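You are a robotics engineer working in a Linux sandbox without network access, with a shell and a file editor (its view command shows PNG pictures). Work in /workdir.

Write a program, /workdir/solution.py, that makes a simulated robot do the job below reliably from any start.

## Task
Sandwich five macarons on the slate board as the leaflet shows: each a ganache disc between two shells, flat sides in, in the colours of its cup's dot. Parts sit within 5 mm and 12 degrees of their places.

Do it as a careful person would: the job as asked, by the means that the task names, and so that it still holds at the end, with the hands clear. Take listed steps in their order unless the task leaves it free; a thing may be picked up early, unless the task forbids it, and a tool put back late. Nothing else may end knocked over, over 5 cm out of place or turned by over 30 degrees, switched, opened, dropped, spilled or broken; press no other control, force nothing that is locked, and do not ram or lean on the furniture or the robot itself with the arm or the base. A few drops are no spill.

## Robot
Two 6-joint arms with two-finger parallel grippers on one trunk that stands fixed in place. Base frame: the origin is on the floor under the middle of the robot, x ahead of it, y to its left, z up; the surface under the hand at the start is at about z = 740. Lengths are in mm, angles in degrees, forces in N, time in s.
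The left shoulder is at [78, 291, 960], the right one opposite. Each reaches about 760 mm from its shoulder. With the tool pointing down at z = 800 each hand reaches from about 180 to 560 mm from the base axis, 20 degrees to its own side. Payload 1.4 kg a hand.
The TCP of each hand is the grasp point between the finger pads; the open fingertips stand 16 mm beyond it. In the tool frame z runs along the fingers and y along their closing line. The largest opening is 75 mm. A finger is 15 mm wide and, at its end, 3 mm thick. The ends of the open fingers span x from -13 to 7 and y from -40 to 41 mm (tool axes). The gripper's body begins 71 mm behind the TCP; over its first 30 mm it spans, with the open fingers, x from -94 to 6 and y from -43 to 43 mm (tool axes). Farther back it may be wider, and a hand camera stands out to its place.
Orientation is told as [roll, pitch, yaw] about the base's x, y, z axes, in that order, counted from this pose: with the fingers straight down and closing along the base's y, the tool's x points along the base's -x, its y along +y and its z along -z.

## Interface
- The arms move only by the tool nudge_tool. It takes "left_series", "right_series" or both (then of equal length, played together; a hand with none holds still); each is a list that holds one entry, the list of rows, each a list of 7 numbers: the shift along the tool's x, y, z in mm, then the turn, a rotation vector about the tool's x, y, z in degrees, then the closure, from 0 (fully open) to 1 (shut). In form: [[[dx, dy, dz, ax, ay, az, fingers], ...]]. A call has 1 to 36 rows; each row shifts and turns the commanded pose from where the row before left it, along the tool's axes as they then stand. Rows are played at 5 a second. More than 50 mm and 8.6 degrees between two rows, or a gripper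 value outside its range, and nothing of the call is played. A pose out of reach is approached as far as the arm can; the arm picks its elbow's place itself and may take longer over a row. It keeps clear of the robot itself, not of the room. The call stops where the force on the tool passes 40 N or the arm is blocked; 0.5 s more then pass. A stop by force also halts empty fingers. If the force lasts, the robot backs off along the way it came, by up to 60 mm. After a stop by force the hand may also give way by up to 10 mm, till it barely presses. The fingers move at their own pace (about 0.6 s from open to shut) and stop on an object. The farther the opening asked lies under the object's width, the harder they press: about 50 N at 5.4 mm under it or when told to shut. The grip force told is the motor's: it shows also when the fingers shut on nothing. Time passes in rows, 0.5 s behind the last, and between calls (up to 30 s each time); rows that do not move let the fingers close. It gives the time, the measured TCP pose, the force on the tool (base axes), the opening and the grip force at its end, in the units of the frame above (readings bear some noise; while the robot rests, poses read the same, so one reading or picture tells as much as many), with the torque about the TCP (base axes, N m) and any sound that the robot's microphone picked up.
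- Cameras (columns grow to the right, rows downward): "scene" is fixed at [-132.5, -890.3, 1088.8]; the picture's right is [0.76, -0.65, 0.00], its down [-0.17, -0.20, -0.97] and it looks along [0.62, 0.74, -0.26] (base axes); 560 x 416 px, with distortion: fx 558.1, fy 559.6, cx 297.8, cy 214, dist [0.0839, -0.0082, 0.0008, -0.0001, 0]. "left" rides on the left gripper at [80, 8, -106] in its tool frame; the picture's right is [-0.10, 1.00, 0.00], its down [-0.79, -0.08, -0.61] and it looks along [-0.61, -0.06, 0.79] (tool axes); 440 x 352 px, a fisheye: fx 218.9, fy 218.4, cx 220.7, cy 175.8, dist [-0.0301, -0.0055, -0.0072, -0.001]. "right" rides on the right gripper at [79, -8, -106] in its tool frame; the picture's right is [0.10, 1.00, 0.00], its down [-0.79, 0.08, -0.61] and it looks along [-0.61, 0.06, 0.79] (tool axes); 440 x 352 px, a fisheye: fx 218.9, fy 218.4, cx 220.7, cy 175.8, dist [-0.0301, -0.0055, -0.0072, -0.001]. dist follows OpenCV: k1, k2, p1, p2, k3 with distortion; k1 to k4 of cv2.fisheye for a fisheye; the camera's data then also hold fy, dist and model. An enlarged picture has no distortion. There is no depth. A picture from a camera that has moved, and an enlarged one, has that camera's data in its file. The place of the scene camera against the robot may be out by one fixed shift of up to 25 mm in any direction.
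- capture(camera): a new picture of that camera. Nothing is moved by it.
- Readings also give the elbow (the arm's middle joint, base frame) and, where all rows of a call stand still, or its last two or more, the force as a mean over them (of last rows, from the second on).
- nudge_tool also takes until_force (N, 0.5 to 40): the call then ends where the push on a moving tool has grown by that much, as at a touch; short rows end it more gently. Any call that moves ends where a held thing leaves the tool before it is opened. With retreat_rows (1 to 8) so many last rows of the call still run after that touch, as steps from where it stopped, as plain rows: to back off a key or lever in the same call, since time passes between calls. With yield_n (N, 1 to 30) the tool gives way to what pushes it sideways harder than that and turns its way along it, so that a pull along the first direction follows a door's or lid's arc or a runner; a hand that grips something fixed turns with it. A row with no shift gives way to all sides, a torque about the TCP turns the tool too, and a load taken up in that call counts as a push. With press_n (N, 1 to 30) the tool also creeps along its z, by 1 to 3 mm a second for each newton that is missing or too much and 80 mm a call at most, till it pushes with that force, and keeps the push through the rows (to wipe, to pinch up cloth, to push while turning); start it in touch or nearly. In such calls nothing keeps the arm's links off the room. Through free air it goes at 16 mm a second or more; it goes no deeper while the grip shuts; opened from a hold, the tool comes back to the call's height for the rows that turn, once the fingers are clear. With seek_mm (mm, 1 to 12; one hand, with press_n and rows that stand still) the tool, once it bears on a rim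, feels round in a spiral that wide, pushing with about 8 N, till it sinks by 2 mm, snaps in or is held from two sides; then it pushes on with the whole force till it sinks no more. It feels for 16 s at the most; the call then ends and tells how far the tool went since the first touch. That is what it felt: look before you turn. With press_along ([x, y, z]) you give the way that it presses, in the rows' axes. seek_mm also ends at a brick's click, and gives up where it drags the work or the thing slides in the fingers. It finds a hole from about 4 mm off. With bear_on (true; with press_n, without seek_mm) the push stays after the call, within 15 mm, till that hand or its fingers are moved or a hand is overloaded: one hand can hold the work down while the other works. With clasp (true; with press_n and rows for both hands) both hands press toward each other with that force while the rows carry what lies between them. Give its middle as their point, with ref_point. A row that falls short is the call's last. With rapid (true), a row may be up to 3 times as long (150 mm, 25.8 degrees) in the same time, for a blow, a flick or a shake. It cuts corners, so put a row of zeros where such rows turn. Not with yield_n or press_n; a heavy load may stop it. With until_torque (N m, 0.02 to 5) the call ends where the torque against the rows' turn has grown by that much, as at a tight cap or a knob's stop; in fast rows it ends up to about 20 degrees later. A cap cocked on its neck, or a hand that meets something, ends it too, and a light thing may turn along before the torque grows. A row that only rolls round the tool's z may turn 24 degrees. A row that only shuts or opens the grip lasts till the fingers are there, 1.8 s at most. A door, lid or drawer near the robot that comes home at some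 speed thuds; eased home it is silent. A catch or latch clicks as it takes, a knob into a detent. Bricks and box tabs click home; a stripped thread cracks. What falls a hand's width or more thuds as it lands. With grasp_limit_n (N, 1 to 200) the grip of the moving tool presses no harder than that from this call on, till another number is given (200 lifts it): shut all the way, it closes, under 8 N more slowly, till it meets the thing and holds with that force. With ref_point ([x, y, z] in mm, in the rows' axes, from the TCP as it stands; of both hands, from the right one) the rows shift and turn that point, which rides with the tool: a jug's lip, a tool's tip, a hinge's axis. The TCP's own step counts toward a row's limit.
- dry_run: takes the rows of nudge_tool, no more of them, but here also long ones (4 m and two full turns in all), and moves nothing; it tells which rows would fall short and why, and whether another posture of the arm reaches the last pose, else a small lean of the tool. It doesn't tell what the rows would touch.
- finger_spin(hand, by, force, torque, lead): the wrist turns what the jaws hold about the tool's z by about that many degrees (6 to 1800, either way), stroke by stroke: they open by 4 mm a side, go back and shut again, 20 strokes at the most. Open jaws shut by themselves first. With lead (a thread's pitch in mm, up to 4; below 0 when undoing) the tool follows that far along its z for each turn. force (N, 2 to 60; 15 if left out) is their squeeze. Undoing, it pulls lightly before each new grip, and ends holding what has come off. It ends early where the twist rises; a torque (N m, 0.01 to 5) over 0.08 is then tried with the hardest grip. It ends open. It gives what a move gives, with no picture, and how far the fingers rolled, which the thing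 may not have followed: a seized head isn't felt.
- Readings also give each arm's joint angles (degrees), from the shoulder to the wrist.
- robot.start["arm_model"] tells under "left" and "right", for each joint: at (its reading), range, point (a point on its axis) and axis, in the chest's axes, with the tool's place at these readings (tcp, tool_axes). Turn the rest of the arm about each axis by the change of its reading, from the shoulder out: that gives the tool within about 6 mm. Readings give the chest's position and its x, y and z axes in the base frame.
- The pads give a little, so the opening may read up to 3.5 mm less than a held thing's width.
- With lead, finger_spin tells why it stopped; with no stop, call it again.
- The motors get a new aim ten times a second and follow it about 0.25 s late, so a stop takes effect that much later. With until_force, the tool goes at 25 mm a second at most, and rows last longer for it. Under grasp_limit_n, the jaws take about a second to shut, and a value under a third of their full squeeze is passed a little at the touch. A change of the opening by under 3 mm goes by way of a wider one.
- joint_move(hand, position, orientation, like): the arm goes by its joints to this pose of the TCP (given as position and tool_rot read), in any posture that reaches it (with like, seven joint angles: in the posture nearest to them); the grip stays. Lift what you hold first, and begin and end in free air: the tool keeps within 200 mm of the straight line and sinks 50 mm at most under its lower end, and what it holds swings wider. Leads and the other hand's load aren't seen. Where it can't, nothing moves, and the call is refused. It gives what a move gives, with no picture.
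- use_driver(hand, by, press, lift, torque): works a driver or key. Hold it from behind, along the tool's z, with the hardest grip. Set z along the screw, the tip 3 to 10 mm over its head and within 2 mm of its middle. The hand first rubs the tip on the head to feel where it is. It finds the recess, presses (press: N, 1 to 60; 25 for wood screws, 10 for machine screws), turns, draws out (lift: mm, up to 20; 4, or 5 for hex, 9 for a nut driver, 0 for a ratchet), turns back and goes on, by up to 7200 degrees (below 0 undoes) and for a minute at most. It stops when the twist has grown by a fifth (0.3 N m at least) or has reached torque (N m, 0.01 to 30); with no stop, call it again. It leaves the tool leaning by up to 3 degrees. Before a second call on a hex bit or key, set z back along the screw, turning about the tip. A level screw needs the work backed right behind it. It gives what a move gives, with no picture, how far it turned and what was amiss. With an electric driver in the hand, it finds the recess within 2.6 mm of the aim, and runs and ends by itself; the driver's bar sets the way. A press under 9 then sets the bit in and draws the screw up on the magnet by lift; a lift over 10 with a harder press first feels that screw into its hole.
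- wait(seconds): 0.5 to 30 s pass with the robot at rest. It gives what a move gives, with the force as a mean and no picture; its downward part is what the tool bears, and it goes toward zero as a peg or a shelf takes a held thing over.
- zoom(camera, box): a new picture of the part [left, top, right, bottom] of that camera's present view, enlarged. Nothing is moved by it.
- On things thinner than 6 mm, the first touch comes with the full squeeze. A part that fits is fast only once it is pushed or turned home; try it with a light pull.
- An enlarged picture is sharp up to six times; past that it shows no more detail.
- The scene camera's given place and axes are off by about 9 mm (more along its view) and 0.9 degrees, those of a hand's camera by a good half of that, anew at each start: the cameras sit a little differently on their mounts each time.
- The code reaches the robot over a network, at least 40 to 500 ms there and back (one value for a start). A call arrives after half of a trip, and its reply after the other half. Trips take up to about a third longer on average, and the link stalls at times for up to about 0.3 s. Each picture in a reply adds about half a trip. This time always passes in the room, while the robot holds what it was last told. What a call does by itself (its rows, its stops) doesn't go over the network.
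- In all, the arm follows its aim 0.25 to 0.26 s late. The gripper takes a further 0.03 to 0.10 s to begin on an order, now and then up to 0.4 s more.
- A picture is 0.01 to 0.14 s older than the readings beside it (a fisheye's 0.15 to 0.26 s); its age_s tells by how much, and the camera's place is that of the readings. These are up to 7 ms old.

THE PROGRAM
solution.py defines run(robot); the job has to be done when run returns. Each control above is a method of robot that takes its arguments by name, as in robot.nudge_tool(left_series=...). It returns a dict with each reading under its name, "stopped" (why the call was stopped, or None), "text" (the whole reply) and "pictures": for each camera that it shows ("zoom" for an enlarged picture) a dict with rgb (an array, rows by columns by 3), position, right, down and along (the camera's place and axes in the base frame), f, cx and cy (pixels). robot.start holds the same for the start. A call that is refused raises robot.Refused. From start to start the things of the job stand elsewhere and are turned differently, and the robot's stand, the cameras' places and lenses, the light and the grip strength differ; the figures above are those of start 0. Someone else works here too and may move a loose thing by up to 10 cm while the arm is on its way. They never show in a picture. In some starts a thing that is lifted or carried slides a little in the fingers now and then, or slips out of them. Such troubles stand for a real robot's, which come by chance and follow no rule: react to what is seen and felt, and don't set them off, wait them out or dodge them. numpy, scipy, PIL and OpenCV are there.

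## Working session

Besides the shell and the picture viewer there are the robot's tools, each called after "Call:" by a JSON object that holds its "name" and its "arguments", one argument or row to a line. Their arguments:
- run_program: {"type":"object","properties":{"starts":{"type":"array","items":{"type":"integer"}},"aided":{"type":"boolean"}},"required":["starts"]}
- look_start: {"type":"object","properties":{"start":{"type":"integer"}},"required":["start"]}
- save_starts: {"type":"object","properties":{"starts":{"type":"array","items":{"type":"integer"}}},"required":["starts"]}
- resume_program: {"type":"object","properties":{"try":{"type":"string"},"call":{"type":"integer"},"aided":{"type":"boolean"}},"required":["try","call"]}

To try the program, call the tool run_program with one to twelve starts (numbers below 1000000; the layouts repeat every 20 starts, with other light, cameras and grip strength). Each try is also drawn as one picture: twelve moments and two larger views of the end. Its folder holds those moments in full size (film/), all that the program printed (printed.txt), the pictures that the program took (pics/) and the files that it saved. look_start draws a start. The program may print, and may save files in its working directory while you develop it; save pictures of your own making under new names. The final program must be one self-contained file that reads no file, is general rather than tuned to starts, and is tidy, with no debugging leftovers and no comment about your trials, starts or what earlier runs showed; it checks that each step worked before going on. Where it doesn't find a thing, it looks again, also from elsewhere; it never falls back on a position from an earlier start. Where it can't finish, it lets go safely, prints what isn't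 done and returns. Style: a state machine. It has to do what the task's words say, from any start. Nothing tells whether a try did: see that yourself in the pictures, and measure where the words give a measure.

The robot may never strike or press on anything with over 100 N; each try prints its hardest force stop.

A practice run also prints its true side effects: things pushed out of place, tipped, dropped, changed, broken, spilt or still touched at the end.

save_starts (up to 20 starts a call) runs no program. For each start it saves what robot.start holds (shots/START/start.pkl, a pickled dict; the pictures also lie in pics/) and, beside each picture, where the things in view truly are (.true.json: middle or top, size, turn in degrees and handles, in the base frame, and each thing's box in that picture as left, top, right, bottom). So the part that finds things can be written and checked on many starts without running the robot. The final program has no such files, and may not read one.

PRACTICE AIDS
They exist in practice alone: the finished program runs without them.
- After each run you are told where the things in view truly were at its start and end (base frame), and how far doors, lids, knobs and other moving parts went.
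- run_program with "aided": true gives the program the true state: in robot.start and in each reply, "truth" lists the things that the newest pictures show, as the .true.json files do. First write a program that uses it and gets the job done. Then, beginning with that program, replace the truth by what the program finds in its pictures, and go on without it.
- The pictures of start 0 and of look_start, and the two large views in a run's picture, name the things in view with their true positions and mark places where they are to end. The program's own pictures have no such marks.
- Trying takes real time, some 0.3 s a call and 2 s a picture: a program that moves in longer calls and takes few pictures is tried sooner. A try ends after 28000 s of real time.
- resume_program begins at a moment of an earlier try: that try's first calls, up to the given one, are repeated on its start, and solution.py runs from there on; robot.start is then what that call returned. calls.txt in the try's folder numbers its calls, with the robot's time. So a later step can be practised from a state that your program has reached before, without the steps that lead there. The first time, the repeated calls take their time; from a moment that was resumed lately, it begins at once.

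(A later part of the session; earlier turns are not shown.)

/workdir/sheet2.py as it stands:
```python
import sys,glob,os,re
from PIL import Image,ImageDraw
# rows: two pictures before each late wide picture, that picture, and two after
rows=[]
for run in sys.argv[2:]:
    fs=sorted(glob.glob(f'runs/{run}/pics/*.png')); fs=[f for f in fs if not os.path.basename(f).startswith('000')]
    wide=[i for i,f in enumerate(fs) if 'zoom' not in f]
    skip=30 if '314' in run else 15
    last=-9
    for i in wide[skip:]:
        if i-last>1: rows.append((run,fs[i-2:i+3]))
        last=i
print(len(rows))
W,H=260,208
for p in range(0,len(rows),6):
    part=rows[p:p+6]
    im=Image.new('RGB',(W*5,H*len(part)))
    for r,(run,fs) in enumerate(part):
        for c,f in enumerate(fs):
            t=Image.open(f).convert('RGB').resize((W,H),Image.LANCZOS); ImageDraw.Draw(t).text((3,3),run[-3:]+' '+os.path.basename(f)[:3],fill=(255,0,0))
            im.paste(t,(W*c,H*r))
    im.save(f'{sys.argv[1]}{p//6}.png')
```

Call:
{"name": "run_program", "arguments": {
  "starts": [336,337,338,339,340,363,366,368,369,373,374,375]
}}

```text
start 336: the program ran to its end; ended at 591 s after 391 calls; force stops 0; side effects: none; picture: runs/041_start336/film.png
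truly, at the start (base frame, mm): slate board middle [329.0, -208.0, 749.0], turned -98.0 degrees; green shell middle [444.0, 96.0, 749.0], turned 87.0 degrees; chocolate ganache disc middle [470.0, -567.0, 748.0], turned -80.0 degrees; green shell middle [447.0, 164.0, 749.0], turned -93.0 degrees; yellow shell middle [243.0, 106.0, 749.0], turned 87.0 degrees; mango ganache disc middle [382.0, -501.0, 748.0], turned 39.0 degrees; yellow shell middle [246.0, 174.0, 749.0], turned -93.0 degrees; purple shell middle [377.0, 99.0, 749.0], turned 87.0 degrees; vanilla ganache disc middle [404.0, -578.0, 748.0], turned -80.0 degrees; purple shell middle [372.0, 173.0, 749.0], turned 10.0 degrees; brown shell middle [511.0, 93.0, 749.0], turned 87.0 degrees; caramel ganache disc middle [525.0, -491.0, 748.0], turned -80.0 degrees; brown shell middle [514.0, 161.0, 749.0], turned -93.0 degrees; blue shell middle [310.0, 103.0, 749.0], turned 87.0 degrees; raspberry ganache disc middle [459.0, -502.0, 748.0], turned -80.0 degrees; blue shell middle [313.0, 170.0, 749.0], turned -93.0 degrees
truly, at the end (base frame, mm): slate board middle [329.0, -208.0, 749.0], turned -98.0 degrees; green shell middle [361.0, -79.0, 759.0], turned 93.0 degrees; chocolate ganache disc middle [363.0, -79.0, 768.0], turned -12.0 degrees; green shell middle [362.0, -79.0, 778.0], turned -126.0 degrees; yellow shell middle [352.0, -144.0, 759.0], turned 49.0 degrees; mango ganache disc middle [352.0, -144.0, 768.0], turned 98.0 degrees; yellow shell middle [353.0, -145.0, 778.0], turned -134.0 degrees; purple shell middle [342.0, -210.0, 759.0], turned 22.0 degrees; vanilla ganache disc middle [344.0, -209.0, 768.0], turned -24.0 degrees; purple shell middle [342.0, -210.0, 778.0], turned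 1.0 degrees; brown shell middle [333.0, -275.0, 759.0], turned -10.0 degrees; caramel ganache disc middle [334.0, -274.0, 768.0], turned -68.0 degrees; brown shell middle [334.0, -275.0, 778.0], turned 177.0 degrees; blue shell middle [324.0, -341.0, 759.0], turned 20.0 degrees; raspberry ganache disc middle [325.0, -341.0, 768.0], turned -63.0 degrees; blue shell middle [323.0, -342.0, 778.0], turned -163.0 degrees

start 337: the program ran to its end; ended at 713 s after 461 calls; force stops 0; side effects: none; picture: runs/041_start337/film.png
truly, at the start (base frame, mm): slate board middle [476.0, -234.0, 749.0], turned -99.0 degrees; green shell middle [578.0, 52.0, 749.0], turned 94.0 degrees; chocolate ganache disc middle [448.0, -558.0, 748.0], turned -97.0 degrees; green shell middle [573.0, 120.0, 749.0], turned -86.0 degrees; yellow shell middle [377.0, 39.0, 749.0], turned 94.0 degrees; mango ganache disc middle [390.0, -484.0, 748.0], turned -97.0 degrees; yellow shell middle [373.0, 107.0, 749.0], turned -86.0 degrees; purple shell middle [511.0, 48.0, 749.0], turned 94.0 degrees; vanilla ganache disc middle [381.0, -550.0, 748.0], turned -97.0 degrees; purple shell middle [506.0, 116.0, 749.0], turned -86.0 degrees; brown shell middle [644.0, 57.0, 749.0], turned 94.0 degrees; caramel ganache disc middle [522.0, -501.0, 748.0], turned -97.0 degrees; brown shell middle [640.0, 139.0, 749.0], turned -91.0 degrees; blue shell middle [444.0, 43.0, 749.0], turned 94.0 degrees; raspberry ganache disc middle [461.0, -482.0, 748.0], turned -1.0 degrees; blue shell middle [439.0, 111.0, 749.0], turned -86.0 degrees
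truly, at the end (base frame, mm): slate board middle [476.0, -234.0, 749.0], turned -99.0 degrees; green shell middle [509.0, -105.0, 759.0], turned 55.0 degrees; chocolate ganache disc middle [509.0, -105.0, 768.0], turned -39.0 degrees; green shell middle [509.0, -103.0, 778.0], turned -102.0 degrees; yellow shell middle [500.0, -171.0, 759.0], turned 61.0 degrees; mango ganache disc middle [499.0, -171.0, 768.0], turned -50.0 degrees; yellow shell middle [500.0, -171.0, 778.0], turned -120.0 degrees; purple shell middle [490.0, -236.0, 759.0], turned 63.0 degrees; vanilla ganache disc middle [490.0, -236.0, 768.0], turned -48.0 degrees; purple shell middle [488.0, -237.0, 778.0], turned -144.0 degrees; brown shell middle [480.0, -301.0, 759.0], turned 13.0 degrees; caramel ganache disc middle [480.0, -302.0, 768.0], turned -74.0 degrees; brown shell middle [479.0, -302.0, 778.0], turned -134.0 degrees; blue shell middle [470.0, -366.0, 759.0], turned 39.0 degrees; raspberry ganache disc middle [470.0, -368.0, 768.0], turned 29.0 degrees; blue shell middle [468.0, -365.0, 778.0], turned -145.0 degrees

start 338: the program ran to its end; ended at 688 s after 480 calls; force stops 0; side effects: none; picture: runs/041_start338/film.png
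truly, at the start (base frame, mm): slate board middle [338.0, -207.0, 749.0], turned -83.0 degrees; green shell middle [502.0, 94.0, 749.0], turned 83.0 degrees; chocolate ganache disc middle [350.0, -571.0, 748.0], turned -99.0 degrees; green shell middle [511.0, 161.0, 749.0], turned -97.0 degrees; yellow shell middle [303.0, 119.0, 749.0], turned 83.0 degrees; mango ganache disc middle [294.0, -495.0, 748.0], turned -99.0 degrees; yellow shell middle [311.0, 187.0, 749.0], turned -97.0 degrees; purple shell middle [436.0, 102.0, 749.0], turned 83.0 degrees; vanilla ganache disc middle [284.0, -560.0, 748.0], turned -99.0 degrees; purple shell middle [444.0, 170.0, 749.0], turned -97.0 degrees; brown shell middle [569.0, 86.0, 749.0], turned 83.0 degrees; caramel ganache disc middle [427.0, -516.0, 748.0], turned -99.0 degrees; brown shell middle [582.0, 169.0, 749.0], turned 15.0 degrees; blue shell middle [369.0, 111.0, 749.0], turned 83.0 degrees; raspberry ganache disc middle [360.0, -506.0, 748.0], turned -99.0 degrees; blue shell middle [378.0, 178.0, 749.0], turned -97.0 degrees
truly, at the end (base frame, mm): slate board middle [338.0, -207.0, 749.0], turned -83.0 degrees; green shell middle [336.0, -74.0, 759.0], turned 24.0 degrees; chocolate ganache disc middle [337.0, -76.0, 768.0], turned -18.0 degrees; green shell middle [338.0, -75.0, 778.0], turned -132.0 degrees; yellow shell middle [344.0, -140.0, 759.0], turned 53.0 degrees; mango ganache disc middle [345.0, -139.0, 768.0], turned -30.0 degrees; yellow shell middle [344.0, -140.0, 778.0], turned -131.0 degrees; purple shell middle [352.0, -206.0, 759.0], turned 55.0 degrees; vanilla ganache disc middle [353.0, -205.0, 768.0], turned -34.0 degrees; purple shell middle [353.0, -207.0, 778.0], turned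 -156.0 degrees; brown shell middle [359.0, -271.0, 759.0], turned 42.0 degrees; caramel ganache disc middle [362.0, -271.0, 768.0], turned -63.0 degrees; brown shell middle [358.0, -271.0, 778.0], turned -3.0 degrees; blue shell middle [367.0, -337.0, 759.0], turned 24.0 degrees; raspberry ganache disc middle [368.0, -338.0, 768.0], turned -72.0 degrees; blue shell middle [368.0, -336.0, 778.0], turned -160.0 degrees

start 339: the program ran to its end; ended at 658 s after 441 calls; force stops 0; side effects: none; picture: runs/041_start339/film.png
truly, at the start (base frame, mm): slate board middle [378.0, -112.0, 749.0], turned -76.0 degrees; green shell middle [542.0, 206.0, 749.0], turned 90.0 degrees; chocolate ganache disc middle [380.0, -464.0, 748.0], turned -99.0 degrees; green shell middle [542.0, 274.0, 749.0], turned -90.0 degrees; yellow shell middle [341.0, 207.0, 749.0], turned 90.0 degrees; mango ganache disc middle [330.0, -373.0, 748.0], turned 56.0 degrees; yellow shell middle [341.0, 275.0, 749.0], turned -90.0 degrees; purple shell middle [475.0, 206.0, 749.0], turned 90.0 degrees; vanilla ganache disc middle [314.0, -453.0, 748.0], turned -99.0 degrees; purple shell middle [475.0, 274.0, 749.0], turned -90.0 degrees; brown shell middle [609.0, 205.0, 749.0], turned 90.0 degrees; caramel ganache disc middle [457.0, -409.0, 748.0], turned -99.0 degrees; brown shell middle [609.0, 273.0, 749.0], turned -90.0 degrees; blue shell middle [408.0, 206.0, 749.0], turned 90.0 degrees; raspberry ganache disc middle [391.0, -399.0, 748.0], turned -99.0 degrees; blue shell middle [408.0, 274.0, 749.0], turned -90.0 degrees
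truly, at the end (base frame, mm): slate board middle [378.0, -112.0, 749.0], turned -76.0 degrees; green shell middle [359.0, 19.0, 759.0], turned 42.0 degrees; chocolate ganache disc middle [358.0, 18.0, 768.0], turned -26.0 degrees; green shell middle [360.0, 19.0, 778.0], turned -130.0 degrees; yellow shell middle [375.0, -45.0, 759.0], turned 59.0 degrees; mango ganache disc middle [376.0, -45.0, 768.0], turned 155.0 degrees; yellow shell middle [375.0, -46.0, 778.0], turned -132.0 degrees; purple shell middle [390.0, -109.0, 759.0], turned 53.0 degrees; vanilla ganache disc middle [391.0, -109.0, 768.0], turned -40.0 degrees; purple shell middle [392.0, -110.0, 778.0], turned -137.0 degrees; brown shell middle [407.0, -173.0, 759.0], turned 41.0 degrees; caramel ganache disc middle [406.0, -175.0, 768.0], turned -63.0 degrees; brown shell middle [408.0, -173.0, 778.0], turned -147.0 degrees; blue shell middle [422.0, -237.0, 759.0], turned 36.0 degrees; raspberry ganache disc middle [423.0, -237.0, 768.0], turned -73.0 degrees; blue shell middle [424.0, -236.0, 778.0], turned -154.0 degrees

start 340: the program ran to its end; ended at 657 s after 449 calls; force stops 0; side effects: none; picture: runs/041_start340/film.png
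truly, at the start (base frame, mm): slate board middle [382.0, -237.0, 749.0], turned -107.0 degrees; green shell middle [515.0, 89.0, 749.0], turned 85.0 degrees; chocolate ganache disc middle [464.0, -582.0, 748.0], turned -105.0 degrees; green shell middle [522.0, 156.0, 749.0], turned -95.0 degrees; yellow shell middle [315.0, 108.0, 749.0], turned 85.0 degrees; mango ganache disc middle [401.0, -505.0, 748.0], turned -103.0 degrees; yellow shell middle [322.0, 175.0, 749.0], turned -95.0 degrees; purple shell middle [449.0, 95.0, 749.0], turned 85.0 degrees; vanilla ganache disc middle [400.0, -564.0, 748.0], turned -105.0 degrees; purple shell middle [455.0, 163.0, 749.0], turned -95.0 degrees; brown shell middle [582.0, 82.0, 749.0], turned 85.0 degrees; caramel ganache disc middle [546.0, -535.0, 748.0], turned -105.0 degrees; brown shell middle [588.0, 150.0, 749.0], turned -95.0 degrees; blue shell middle [382.0, 101.0, 749.0], turned 85.0 degrees; raspberry ganache disc middle [481.0, -518.0, 748.0], turned -105.0 degrees; blue shell middle [388.0, 169.0, 749.0], turned -95.0 degrees
truly, at the end (base frame, mm): slate board middle [382.0, -237.0, 749.0], turned -107.0 degrees; green shell middle [433.0, -115.0, 759.0], turned 90.0 degrees; chocolate ganache disc middle [432.0, -114.0, 769.0], turned -44.0 degrees; green shell middle [434.0, -114.0, 778.0], turned -126.0 degrees; yellow shell middle [414.0, -178.0, 759.0], turned 46.0 degrees; mango ganache disc middle [415.0, -179.0, 768.0], turned -53.0 degrees; yellow shell middle [415.0, -178.0, 778.0], turned -138.0 degrees; purple shell middle [395.0, -241.0, 759.0], turned 50.0 degrees; vanilla ganache disc middle [397.0, -242.0, 768.0], turned -57.0 degrees; purple shell middle [395.0, -241.0,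 778.0], turned -160.0 degrees; brown shell middle [376.0, -304.0, 759.0], turned 70.0 degrees; caramel ganache disc middle [378.0, -304.0, 768.0], turned -80.0 degrees; brown shell middle [379.0, -305.0, 778.0], turned 178.0 degrees; blue shell middle [356.0, -367.0, 759.0], turned 25.0 degrees; raspberry ganache disc middle [356.0, -367.0, 768.0], turned -90.0 degrees; blue shell middle [356.0, -368.0, 778.0], turned -164.0 degrees

start 363: the program ran to its end; ended at 849 s after 532 calls; force stops 0; side effects: none; picture: runs/041_start363/film.png
truly, at the start (base frame, mm): slate board middle [432.0, -184.0, 749.0], turned 83.0 degrees; green shell middle [617.0, 113.0, 749.0], turned 99.0 degrees; chocolate ganache disc middle [448.0, -533.0, 748.0], turned -101.0 degrees; green shell middle [606.0, 181.0, 749.0], turned -81.0 degrees; yellow shell middle [418.0, 83.0, 749.0], turned 99.0 degrees; mango ganache disc middle [394.0, -456.0, 748.0], turned -101.0 degrees; yellow shell middle [408.0, 150.0, 749.0], turned -81.0 degrees; purple shell middle [551.0, 103.0, 749.0], turned 99.0 degrees; vanilla ganache disc middle [382.0, -521.0, 748.0], turned -101.0 degrees; purple shell middle [540.0, 170.0, 749.0], turned -81.0 degrees; brown shell middle [683.0, 123.0, 749.0], turned 99.0 degrees; caramel ganache disc middle [526.0, -480.0, 748.0], turned -101.0 degrees; brown shell middle [673.0, 191.0, 749.0], turned -81.0 degrees; blue shell middle [484.0, 93.0, 749.0], turned 99.0 degrees; raspberry ganache disc middle [467.0, -479.0, 748.0], turned 78.0 degrees; blue shell middle [459.0, 170.0, 749.0], turned 96.0 degrees
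truly, at the end (base frame, mm): slate board middle [432.0, -184.0, 749.0], turned 83.0 degrees; green shell middle [404.0, -314.0, 759.0], turned 47.0 degrees; chocolate ganache disc middle [405.0, -315.0, 768.0], turned -72.0 degrees; green shell middle [402.0, -313.0, 778.0], turned -146.0 degrees; yellow shell middle [411.0, -248.0, 759.0], turned 73.0 degrees; mango ganache disc middle [412.0, -249.0, 768.0], turned -69.0 degrees; yellow shell middle [412.0, -249.0, 778.0], turned -125.0 degrees; purple shell middle [419.0, -183.0, 759.0], turned 70.0 degrees; vanilla ganache disc middle [418.0, -181.0, 768.0], turned -49.0 degrees; purple shell middle [420.0, -183.0, 778.0], turned -124.0 degrees; brown shell middle [427.0, -117.0, 759.0], turned 64.0 degrees; caramel ganache disc middle [425.0, -116.0, 768.0], turned -54.0 degrees; brown shell middle [428.0, -118.0, 778.0], turned -91.0 degrees; blue shell middle [434.0, -51.0, 759.0], turned 81.0 degrees; raspberry ganache disc middle [433.0, -50.0, 768.0], turned 134.0 degrees; blue shell middle [433.0, -50.0, 778.0], turned 87.0 degrees

start 366: the program ran to its end; ended at 719 s after 415 calls; force stops 0; side effects: none; picture: runs/041_start366/film.png
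truly, at the start (base frame, mm): slate board middle [322.0, -170.0, 749.0], turned 106.0 degrees; green shell middle [547.0, 88.0, 749.0], turned 94.0 degrees; chocolate ganache disc middle [421.0, -598.0, 748.0], turned -91.0 degrees; green shell middle [543.0, 156.0, 749.0], turned -86.0 degrees; yellow shell middle [347.0, 75.0, 749.0], turned 94.0 degrees; mango ganache disc middle [356.0, -530.0, 748.0], turned -91.0 degrees; yellow shell middle [342.0, 143.0, 749.0], turned -86.0 degrees; purple shell middle [481.0, 84.0, 749.0], turned 94.0 degrees; vanilla ganache disc middle [354.0, -596.0, 748.0], turned -91.0 degrees; purple shell middle [476.0, 152.0, 749.0], turned -86.0 degrees; brown shell middle [614.0, 93.0, 749.0], turned 94.0 degrees; caramel ganache disc middle [486.0, -523.0, 748.0], turned 11.0 degrees; brown shell middle [610.0, 161.0, 749.0], turned -86.0 degrees; blue shell middle [414.0, 79.0, 749.0], turned 94.0 degrees; raspberry ganache disc middle [429.0, -523.0, 748.0], turned 90.0 degrees; blue shell middle [409.0, 147.0, 749.0], turned -86.0 degrees
truly, at the end (base frame, mm): slate board middle [322.0, -170.0, 749.0], turned 106.0 degrees; green shell middle [347.0, -300.0, 759.0], turned 22.0 degrees; chocolate ganache disc middle [349.0, -300.0, 768.0], turned -50.0 degrees; green shell middle [346.0, -299.0, 778.0], turned -120.0 degrees; yellow shell middle [328.0, -237.0, 759.0], turned 70.0 degrees; mango ganache disc middle [327.0, -237.0, 768.0], turned -38.0 degrees; yellow shell middle [328.0, -238.0, 778.0], turned -130.0 degrees; purple shell middle [310.0, -173.0, 759.0], turned 87.0 degrees; vanilla ganache disc middle [311.0, -173.0, 768.0], turned -1.0 degrees; purple shell middle [309.0, -175.0, 778.0], turned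 -131.0 degrees; brown shell middle [292.0, -110.0, 759.0], turned 37.0 degrees; caramel ganache disc middle [292.0, -110.0, 768.0], turned 111.0 degrees; brown shell middle [291.0, -108.0, 778.0], turned -150.0 degrees; blue shell middle [273.0, -46.0, 759.0], turned 52.0 degrees; raspberry ganache disc middle [272.0, -46.0, 768.0], turned -170.0 degrees; blue shell middle [273.0, -47.0, 778.0], turned -138.0 degrees

start 368: the program ran to its end; ended at 629 s after 421 calls; force stops 0; side effects: none; picture: runs/041_start368/film.png
truly, at the start (base frame, mm): slate board middle [312.0, -147.0, 749.0], turned -71.0 degrees; green shell middle [467.0, 145.0, 749.0], turned 83.0 degrees; chocolate ganache disc middle [297.0, -542.0, 748.0], turned -90.0 degrees; green shell middle [476.0, 212.0, 749.0], turned -97.0 degrees; yellow shell middle [268.0, 170.0, 749.0], turned 83.0 degrees; mango ganache disc middle [228.0, -490.0, 748.0], turned -94.0 degrees; yellow shell middle [276.0, 237.0, 749.0], turned -97.0 degrees; purple shell middle [401.0, 153.0, 749.0], turned 83.0 degrees; vanilla ganache disc middle [230.0, -542.0, 748.0], turned -90.0 degrees; purple shell middle [409.0, 220.0, 749.0], turned -97.0 degrees; brown shell middle [534.0, 136.0, 749.0], turned 83.0 degrees; caramel ganache disc middle [364.0, -476.0, 748.0], turned -90.0 degrees; brown shell middle [542.0, 204.0, 749.0], turned -97.0 degrees; blue shell middle [334.0, 161.0, 749.0], turned 83.0 degrees; raspberry ganache disc middle [297.0, -476.0, 748.0], turned -90.0 degrees; blue shell middle [343.0, 229.0, 749.0], turned -97.0 degrees
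truly, at the end (base frame, mm): slate board middle [312.0, -147.0, 749.0], turned -71.0 degrees; green shell middle [282.0, -17.0, 759.0], turned 19.0 degrees; chocolate ganache disc middle [282.0, -18.0, 768.0], turned 6.0 degrees; green shell middle [284.0, -19.0, 778.0], turned -140.0 degrees; yellow shell middle [303.0, -81.0, 759.0], turned 58.0 degrees; mango ganache disc middle [302.0, -81.0, 768.0], turned 9.0 degrees; yellow shell middle [303.0, -80.0, 778.0], turned -107.0 degrees; purple shell middle [324.0, -143.0, 759.0], turned 46.0 degrees; vanilla ganache disc middle [327.0, -142.0, 768.0], turned 24.0 degrees; purple shell middle [325.0, -143.0, 778.0], turned -143.0 degrees; brown shell middle [346.0, -206.0, 759.0], turned 26.0 degrees; caramel ganache disc middle [346.0, -204.0, 768.0], turned -42.0 degrees; brown shell middle [345.0, -206.0, 778.0], turned -163.0 degrees; blue shell middle [367.0, -268.0, 759.0], turned 29.0 degrees; raspberry ganache disc middle [367.0, -268.0, 768.0], turned -49.0 degrees; blue shell middle [365.0, -269.0, 778.0], turned -162.0 degrees

start 369: the program ran to its end; ended at 898 s after 576 calls; force stops 0; side effects: none; picture: runs/041_start369/film.png
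truly, at the start (base frame, mm): slate board middle [433.0, -241.0, 749.0], turned -106.0 degrees; green shell middle [583.0, 113.0, 749.0], turned 86.0 degrees; chocolate ganache disc middle [544.0, -563.0, 748.0], turned -88.0 degrees; green shell middle [588.0, 181.0, 749.0], turned -94.0 degrees; yellow shell middle [383.0, 128.0, 749.0], turned 86.0 degrees; mango ganache disc middle [475.0, -499.0, 748.0], turned -88.0 degrees; yellow shell middle [388.0, 196.0, 749.0], turned -94.0 degrees; purple shell middle [516.0, 118.0, 749.0], turned 86.0 degrees; vanilla ganache disc middle [477.0, -565.0, 748.0], turned -88.0 degrees; purple shell middle [521.0, 186.0, 749.0], turned -94.0 degrees; brown shell middle [650.0, 108.0, 749.0], turned 86.0 degrees; caramel ganache disc middle [608.0, -495.0, 748.0], turned -88.0 degrees; brown shell middle [655.0, 176.0, 749.0], turned -94.0 degrees; blue shell middle [449.0, 123.0, 749.0], turned 86.0 degrees; raspberry ganache disc middle [542.0, -497.0, 748.0], turned -88.0 degrees; blue shell middle [454.0, 191.0, 749.0], turned -94.0 degrees
truly, at the end (base frame, mm): slate board middle [433.0, -241.0, 749.0], turned -106.0 degrees; green shell middle [481.0, -117.0, 759.0], turned 34.0 degrees; chocolate ganache disc middle [481.0, -116.0, 768.0], turned -36.0 degrees; green shell middle [482.0, -117.0, 778.0], turned -108.0 degrees; yellow shell middle [464.0, -180.0, 759.0], turned 49.0 degrees; mango ganache disc middle [464.0, -180.0, 768.0], turned -46.0 degrees; yellow shell middle [463.0, -180.0, 778.0], turned -170.0 degrees; purple shell middle [446.0, -244.0, 759.0], turned 34.0 degrees; vanilla ganache disc middle [448.0, -243.0, 768.0], turned -48.0 degrees; purple shell middle [445.0, -243.0, 778.0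], turned 178.0 degrees; brown shell middle [428.0, -308.0, 759.0], turned 37.0 degrees; caramel ganache disc middle [429.0, -307.0, 768.0], turned -70.0 degrees; brown shell middle [429.0, -308.0, 778.0], turned 136.0 degrees; blue shell middle [411.0, -372.0, 759.0], turned 18.0 degrees; raspberry ganache disc middle [411.0, -372.0, 768.0], turned -77.0 degrees; blue shell middle [412.0, -373.0, 778.0], turned 157.0 degrees

start 373: the program ran to its end; ended at 660 s after 415 calls; force stops 0; side effects: none; picture: runs/041_start373/film.png
truly, at the start (base frame, mm): slate board middle [339.0, -118.0, 749.0], turned -87.0 degrees; green shell middle [418.0, 216.0, 749.0], turned 86.0 degrees; chocolate ganache disc middle [424.0, -485.0, 748.0], turned -93.0 degrees; green shell middle [422.0, 301.0, 749.0], turned 63.0 degrees; yellow shell middle [218.0, 229.0, 749.0], turned 86.0 degrees; mango ganache disc middle [361.0, -415.0, 748.0], turned -93.0 degrees; yellow shell middle [222.0, 297.0, 749.0], turned -94.0 degrees; purple shell middle [351.0, 221.0, 749.0], turned 86.0 degrees; vanilla ganache disc middle [357.0, -481.0, 748.0], turned -93.0 degrees; purple shell middle [356.0, 288.0, 749.0], turned -94.0 degrees; brown shell middle [485.0, 212.0, 749.0], turned 86.0 degrees; caramel ganache disc middle [494.0, -422.0, 748.0], turned -93.0 degrees; brown shell middle [490.0, 280.0, 749.0], turned -94.0 degrees; blue shell middle [285.0, 225.0, 749.0], turned 86.0 degrees; raspberry ganache disc middle [428.0, -419.0, 748.0], turned -93.0 degrees; blue shell middle [289.0, 293.0, 749.0], turned -94.0 degrees
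truly, at the end (base frame, mm): slate board middle [339.0, -118.0, 749.0], turned -87.0 degrees; green shell middle [346.0, 15.0, 759.0], turned 55.0 degrees; chocolate ganache disc middle [345.0, 14.0, 768.0], turned -18.0 degrees; green shell middle [346.0, 13.0, 778.0], turned -28.0 degrees; yellow shell middle [349.0, -52.0, 759.0], turned 59.0 degrees; mango ganache disc middle [349.0, -50.0, 768.0], turned -32.0 degrees; yellow shell middle [348.0, -52.0, 778.0], turned -112.0 degrees; purple shell middle [352.0, -117.0, 759.0], turned 47.0 degrees; vanilla ganache disc middle [352.0, -116.0, 768.0], turned -29.0 degrees; purple shell middle [352.0, -119.0, 778.0], turned -146.0 degrees; brown shell middle [355.0, -183.0, 759.0], turned 11.0 degrees; caramel ganache disc middle [357.0, -183.0, 768.0], turned -56.0 degrees; brown shell middle [354.0, -182.0, 778.0], turned -149.0 degrees; blue shell middle [359.0, -249.0, 759.0], turned 31.0 degrees; raspberry ganache disc middle [359.0, -250.0, 768.0], turned -66.0 degrees; blue shell middle [359.0, -249.0, 778.0], turned -154.0 degrees

start 374: the program ran to its end; ended at 996 s after 531 calls; force stops 0; side effects: none; picture: runs/041_start374/film.png
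truly, at the start (base frame, mm): slate board middle [451.0, -194.0, 749.0], turned -79.0 degrees; green shell middle [615.0, 77.0, 749.0], turned 91.0 degrees; chocolate ganache disc middle [433.0, -571.0, 748.0], turned 142.0 degrees; green shell middle [614.0, 145.0, 749.0], turned -89.0 degrees; yellow shell middle [415.0, 73.0, 749.0], turned 91.0 degrees; mango ganache disc middle [361.0, -491.0, 748.0], turned -87.0 degrees; yellow shell middle [413.0, 141.0, 749.0], turned -89.0 degrees; purple shell middle [548.0, 75.0, 749.0], turned 91.0 degrees; vanilla ganache disc middle [364.0, -557.0, 748.0], turned -87.0 degrees; purple shell middle [547.0, 143.0, 749.0], turned -89.0 degrees; brown shell middle [682.0, 78.0, 749.0], turned 91.0 degrees; caramel ganache disc middle [495.0, -485.0, 748.0], turned -87.0 degrees; brown shell middle [681.0, 146.0, 749.0], turned -89.0 degrees; blue shell middle [482.0, 74.0, 749.0], turned 91.0 degrees; raspberry ganache disc middle [428.0, -488.0, 748.0], turned -87.0 degrees; blue shell middle [480.0, 142.0, 749.0], turned -89.0 degrees
truly, at the end (base frame, mm): slate board middle [451.0, -194.0, 749.0], turned -79.0 degrees; green shell middle [439.0, -63.0, 759.0], turned 98.0 degrees; chocolate ganache disc middle [438.0, -63.0, 769.0], turned -116.0 degrees; green shell middle [437.0, -62.0, 778.0], turned -119.0 degrees; yellow shell middle [451.0, -127.0, 759.0], turned 68.0 degrees; mango ganache disc middle [452.0, -127.0, 768.0], turned -28.0 degrees; yellow shell middle [452.0, -128.0, 778.0], turned -117.0 degrees; purple shell middle [464.0, -192.0, 759.0], turned 92.0 degrees; vanilla ganache disc middle [465.0, -192.0, 768.0], turned -29.0 degrees; purple shell middle [464.0, -192.0, 778.0], turned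 -126.0 degrees; brown shell middle [330.0, -202.0, 745.0], turned -115.0 degrees; caramel ganache disc middle [495.0, -485.0, 748.0], turned -87.0 degrees; brown shell middle [416.0, 73.0, 749.0], turned -108.0 degrees; blue shell middle [490.0, -321.0, 759.0], turned 43.0 degrees; raspberry ganache disc middle [488.0, -321.0, 768.0], turned -61.0 degrees; blue shell middle [490.0, -321.0, 778.0], turned -139.0 degrees
Not done: the brown lower shell is not in its place; the brown lower shell is out of reach.
Not done: the caramel ganache is not in its place; the brown lower shell is out of reach.
Not done: the brown upper shell is not in its place; the brown lower shell is out of reach.

start 375: the program ran to its end; ended at 761 s after 476 calls; force stops 0; side effects: none; picture: runs/041_start375/film.png
truly, at the start (base frame, mm): slate board middle [474.0, -255.0, 749.0], turned -91.0 degrees; green shell middle [602.0, 44.0, 749.0], turned 92.0 degrees; chocolate ganache disc middle [512.0, -638.0, 748.0], turned -92.0 degrees; green shell middle [600.0, 112.0, 749.0], turned -88.0 degrees; yellow shell middle [402.0, 37.0, 749.0], turned 92.0 degrees; mango ganache disc middle [453.0, -554.0, 748.0], turned 163.0 degrees; yellow shell middle [399.0, 105.0, 749.0], turned -88.0 degrees; purple shell middle [536.0, 42.0, 749.0], turned 92.0 degrees; vanilla ganache disc middle [445.0, -636.0, 748.0], turned -92.0 degrees; purple shell middle [533.0, 110.0, 749.0], turned -88.0 degrees; brown shell middle [669.0, 47.0, 749.0], turned 92.0 degrees; caramel ganache disc middle [581.0, -575.0, 748.0], turned -92.0 degrees; brown shell middle [667.0, 115.0, 749.0], turned -88.0 degrees; blue shell middle [469.0, 39.0, 749.0], turned 92.0 degrees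; raspberry ganache disc middle [515.0, -572.0, 748.0], turned -92.0 degrees; blue shell middle [466.0, 107.0, 749.0], turned -88.0 degrees
truly, at the end (base frame, mm): slate board middle [474.0, -255.0, 749.0], turned -91.0 degrees; green shell middle [490.0, -123.0, 759.0], turned 56.0 degrees; chocolate ganache disc middle [492.0, -123.0, 768.0], turned -30.0 degrees; green shell middle [492.0, -123.0, 778.0], turned -131.0 degrees; yellow shell middle [489.0, -189.0, 759.0], turned 62.0 degrees; mango ganache disc middle [491.0, -190.0, 768.0], turned -133.0 degrees; yellow shell middle [491.0, -188.0, 778.0], turned -123.0 degrees; purple shell middle [488.0, -255.0, 759.0], turned 44.0 degrees; vanilla ganache disc middle [489.0, -256.0, 768.0], turned -45.0 degrees; purple shell middle [489.0, -255.0, 778.0], turned -144.0 degrees; brown shell middle [486.0, -321.0, 759.0], turned 26.0 degrees; caramel ganache disc middle [487.0, -321.0, 768.0], turned -66.0 degrees; brown shell middle [487.0, -321.0, 778.0], turned -159.0 degrees; blue shell middle [485.0, -387.0, 759.0], turned 39.0 degrees; raspberry ganache disc middle [485.0, -388.0, 768.0], turned -71.0 degrees; blue shell middle [483.0, -386.0, 778.0], turned -146.0 degrees
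```

```bash
cd /workdir; ls runs/041_start374/pics | grep png | tr '\n' ' '; rm -f v/late*.png; python3 sheet2.py v/late 041_start374; ls v/late*
```

```text
000_left.png 000_right.png 000_scene.png 004_right.png 005_zoom.png 007_right.png 010_right.png 011_zoom.png 013_right.png 016_right.png 017_zoom.png 019_right.png 022_right.png 024_right.png 027_right.png 028_zoom.png 032_left.png 033_zoom.png 035_left.png 036_zoom.png 039_left.png 040_zoom.png 042_left.png 045_left.png 046_zoom.png 048_left.png 052_right.png 053_zoom.png 056_right.png 058_right.png 059_zoom.png 062_right.png 065_right.png 066_zoom.png 068_right.png 071_right.png 073_right.png 075_right.png 077_zoom.png 081_left.png 082_zoom.png 084_left.png 085_zoom.png 088_left.png 089_zoom.png 091_left.png 093_left.png 094_zoom.png 097_left.png 101_zoom.png 103_zoom.png 109_zoom.png 111_zoom.png 115_zoom.png 118_zoom.png 120_zoom.png 122_zoom.png 131_zoom.png 133_zoom.png 136_zoom.png 139_zoom.png 143_zoom.png 145_zoom.png 152_zoom.png 154_zoom.png 158_zoom.png 161_zoom.png 165_zoom.png 167_zoom.png 174_zoom.png 176_zoom.png 183_zoom.png 185_zoom.png 188_zoom.png 191_zoom.png 195_zoom.png 197_zoom.png 204_zoom.png 206_zoom.png 211_zoom.png 214_zoom.png 216_zoom.png 218_zoom.png 225_zoom.png 227_zoom.png 232_zoom.png 235_zoom.png 238_zoom.png 240_zoom.png 246_zoom.png 248_zoom.png 253_zoom.png 256_zoom.png 260_zoom.png 262_zoom.png 270_right.png 273_zoom.png 275_zoom.png 278_zoom.png 280_zoom.png 288_zoom.png 290_zoom.png 294_zoom.png 297_zoom.png 301_zoom.png 303_zoom.png 305_right.png 307_right.png 309_zoom.png 311_zoom.png 314_zoom.png 320_zoom.png 322_zoom.png 325_zoom.png 328_zoom.png 330_zoom.png 333_zoom.png 340_zoom.png 342_zoom.png 346_zoom.png 349_zoom.png 351_zoom.png 354_zoom.png 360_zoom.png 362_zoom.png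 366_zoom.png 369_zoom.png 371_zoom.png 373_zoom.png 381_zoom.png 383_zoom.png 387_zoom.png 390_zoom.png 392_zoom.png 394_zoom.png 400_zoom.png 402_zoom.png 406_zoom.png 409_zoom.png 412_zoom.png 414_zoom.png 420_zoom.png 423_zoom.png 426_zoom.png 429_zoom.png 432_zoom.png 434_zoom.png 441_zoom.png 443_zoom.png 447_zoom.png 450_zoom.png 453_zoom.png 455_zoom.png 462_zoom.png 464_zoom.png 467_zoom.png 470_zoom.png 474_zoom.png 476_zoom.png 482_zoom.png 484_zoom.png 488_zoom.png 492_zoom.png 494_zoom.png 497_zoom.png 500_zoom.png 504_zoom.png 506_zoom.png 513_zoom.png 516_zoom.png 518_zoom.png 521_zoom.png 524_zoom.png 528_zoom.png 530_right.png 533_zoom.png 535_zoom.png 541_zoom.png 543_zoom.png 547_zoom.png 550_zoom.png 552_zoom.png 554_zoom.png 561_zoom.png 563_zoom.png 565_zoom.png 568_zoom.png 570_zoom.png 573_zoom.png 575_zoom.png 577_zoom.png 12
v/late0.png
v/late1.png
```

View /workdir/runs/041_start374/film.png

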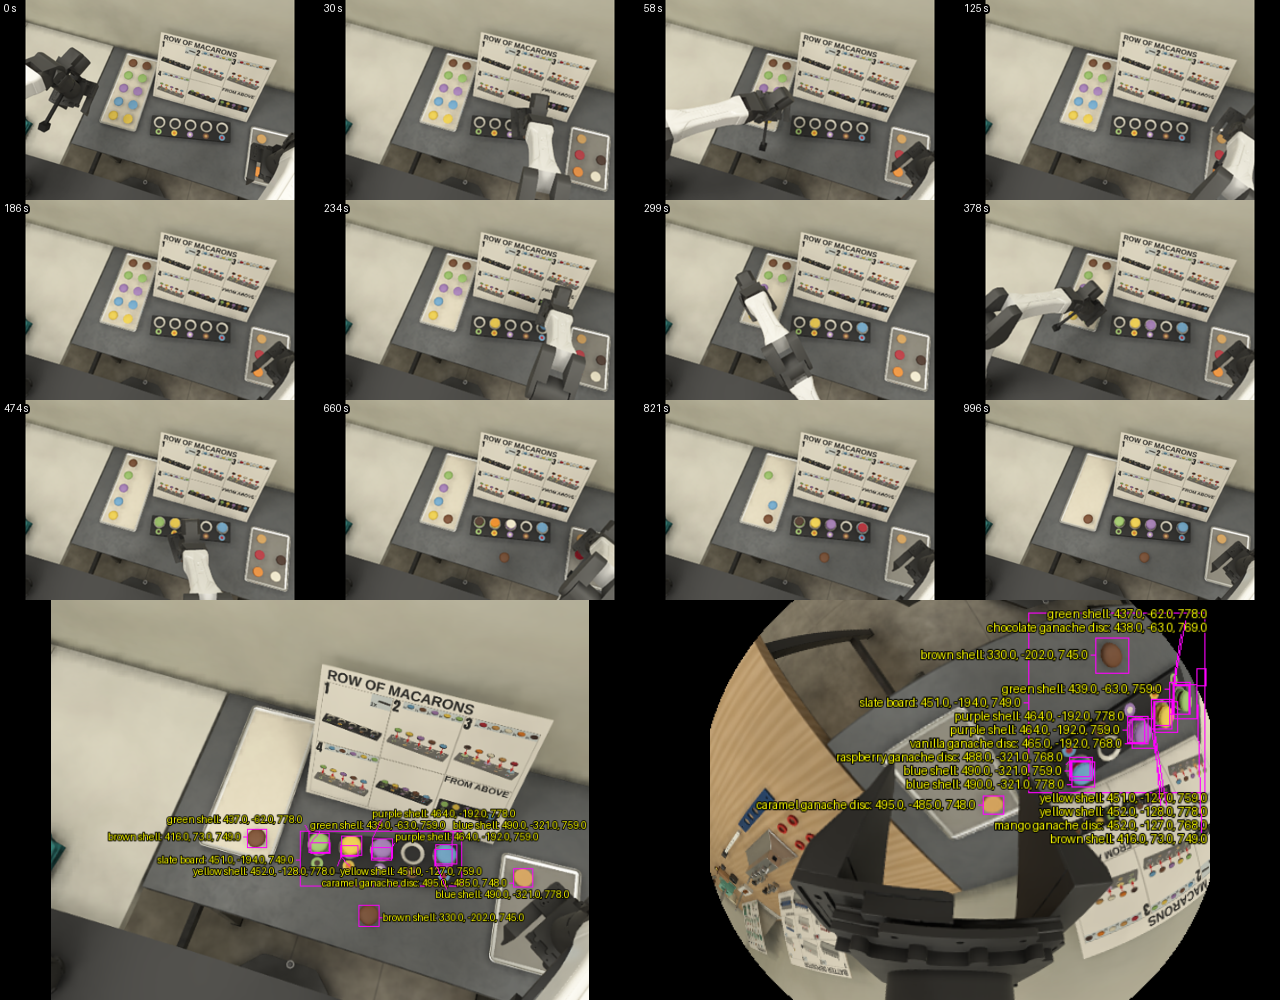

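```bash
cd /workdir && python3 sheet.py 041_start374 v/s374.png 238 240 246 248 253 256 260 262 270 273 275 278 280 288 290 294 297 301 303 305 307 309 311 314; cat sheet.py; cat mont.py | head -20
```

```text
import sys,glob
from PIL import Image,ImageDraw
run=sys.argv[1]; nums=[int(x) for x in sys.argv[3:]]
W,H=300,240; cols=5
im=Image.new('RGB',(W*cols,H*((len(nums)+cols-1)//cols)))
for i,n in enumerate(nums):
    f=sorted(glob.glob(f'runs/{run}/pics/{n:03d}_*.png'))[0]
    t=Image.open(f).convert('RGB').resize((W,H),Image.LANCZOS); ImageDraw.Draw(t).text((3,3),str(n),fill=(255,0,0))
    im.paste(t,(W*(i%cols),H*(i//cols)))
im.save(sys.argv[2])
import sys,cv2,numpy as np
def mont(ims,cols,scale=1):
    h=max(i.shape[0] for i in ims); w=max(i.shape[1] for i in ims)
    rows=(len(ims)+cols-1)//cols
    o=np.zeros((rows*h,cols*w,3),np.uint8)
    for k,i in enumerate(ims):
        o[k//cols*h:k//cols*h+i.shape[0],k%cols*w:k%cols*w+i.shape[1]]=i
    if scale!=1: o=cv2.resize(o,None,fx=scale,fy=scale,interpolation=cv2.INTER_CUBIC if scale>1 else cv2.INTER_AREA)
    return o
if __name__=='__main__':
    out=sys.argv[1]; cols=int(sys.argv[2]); sc=float(sys.argv[3])
    cv2.imwrite(out,mont([cv2.imread(f) for f in sys.argv[4:]],cols,sc))
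```

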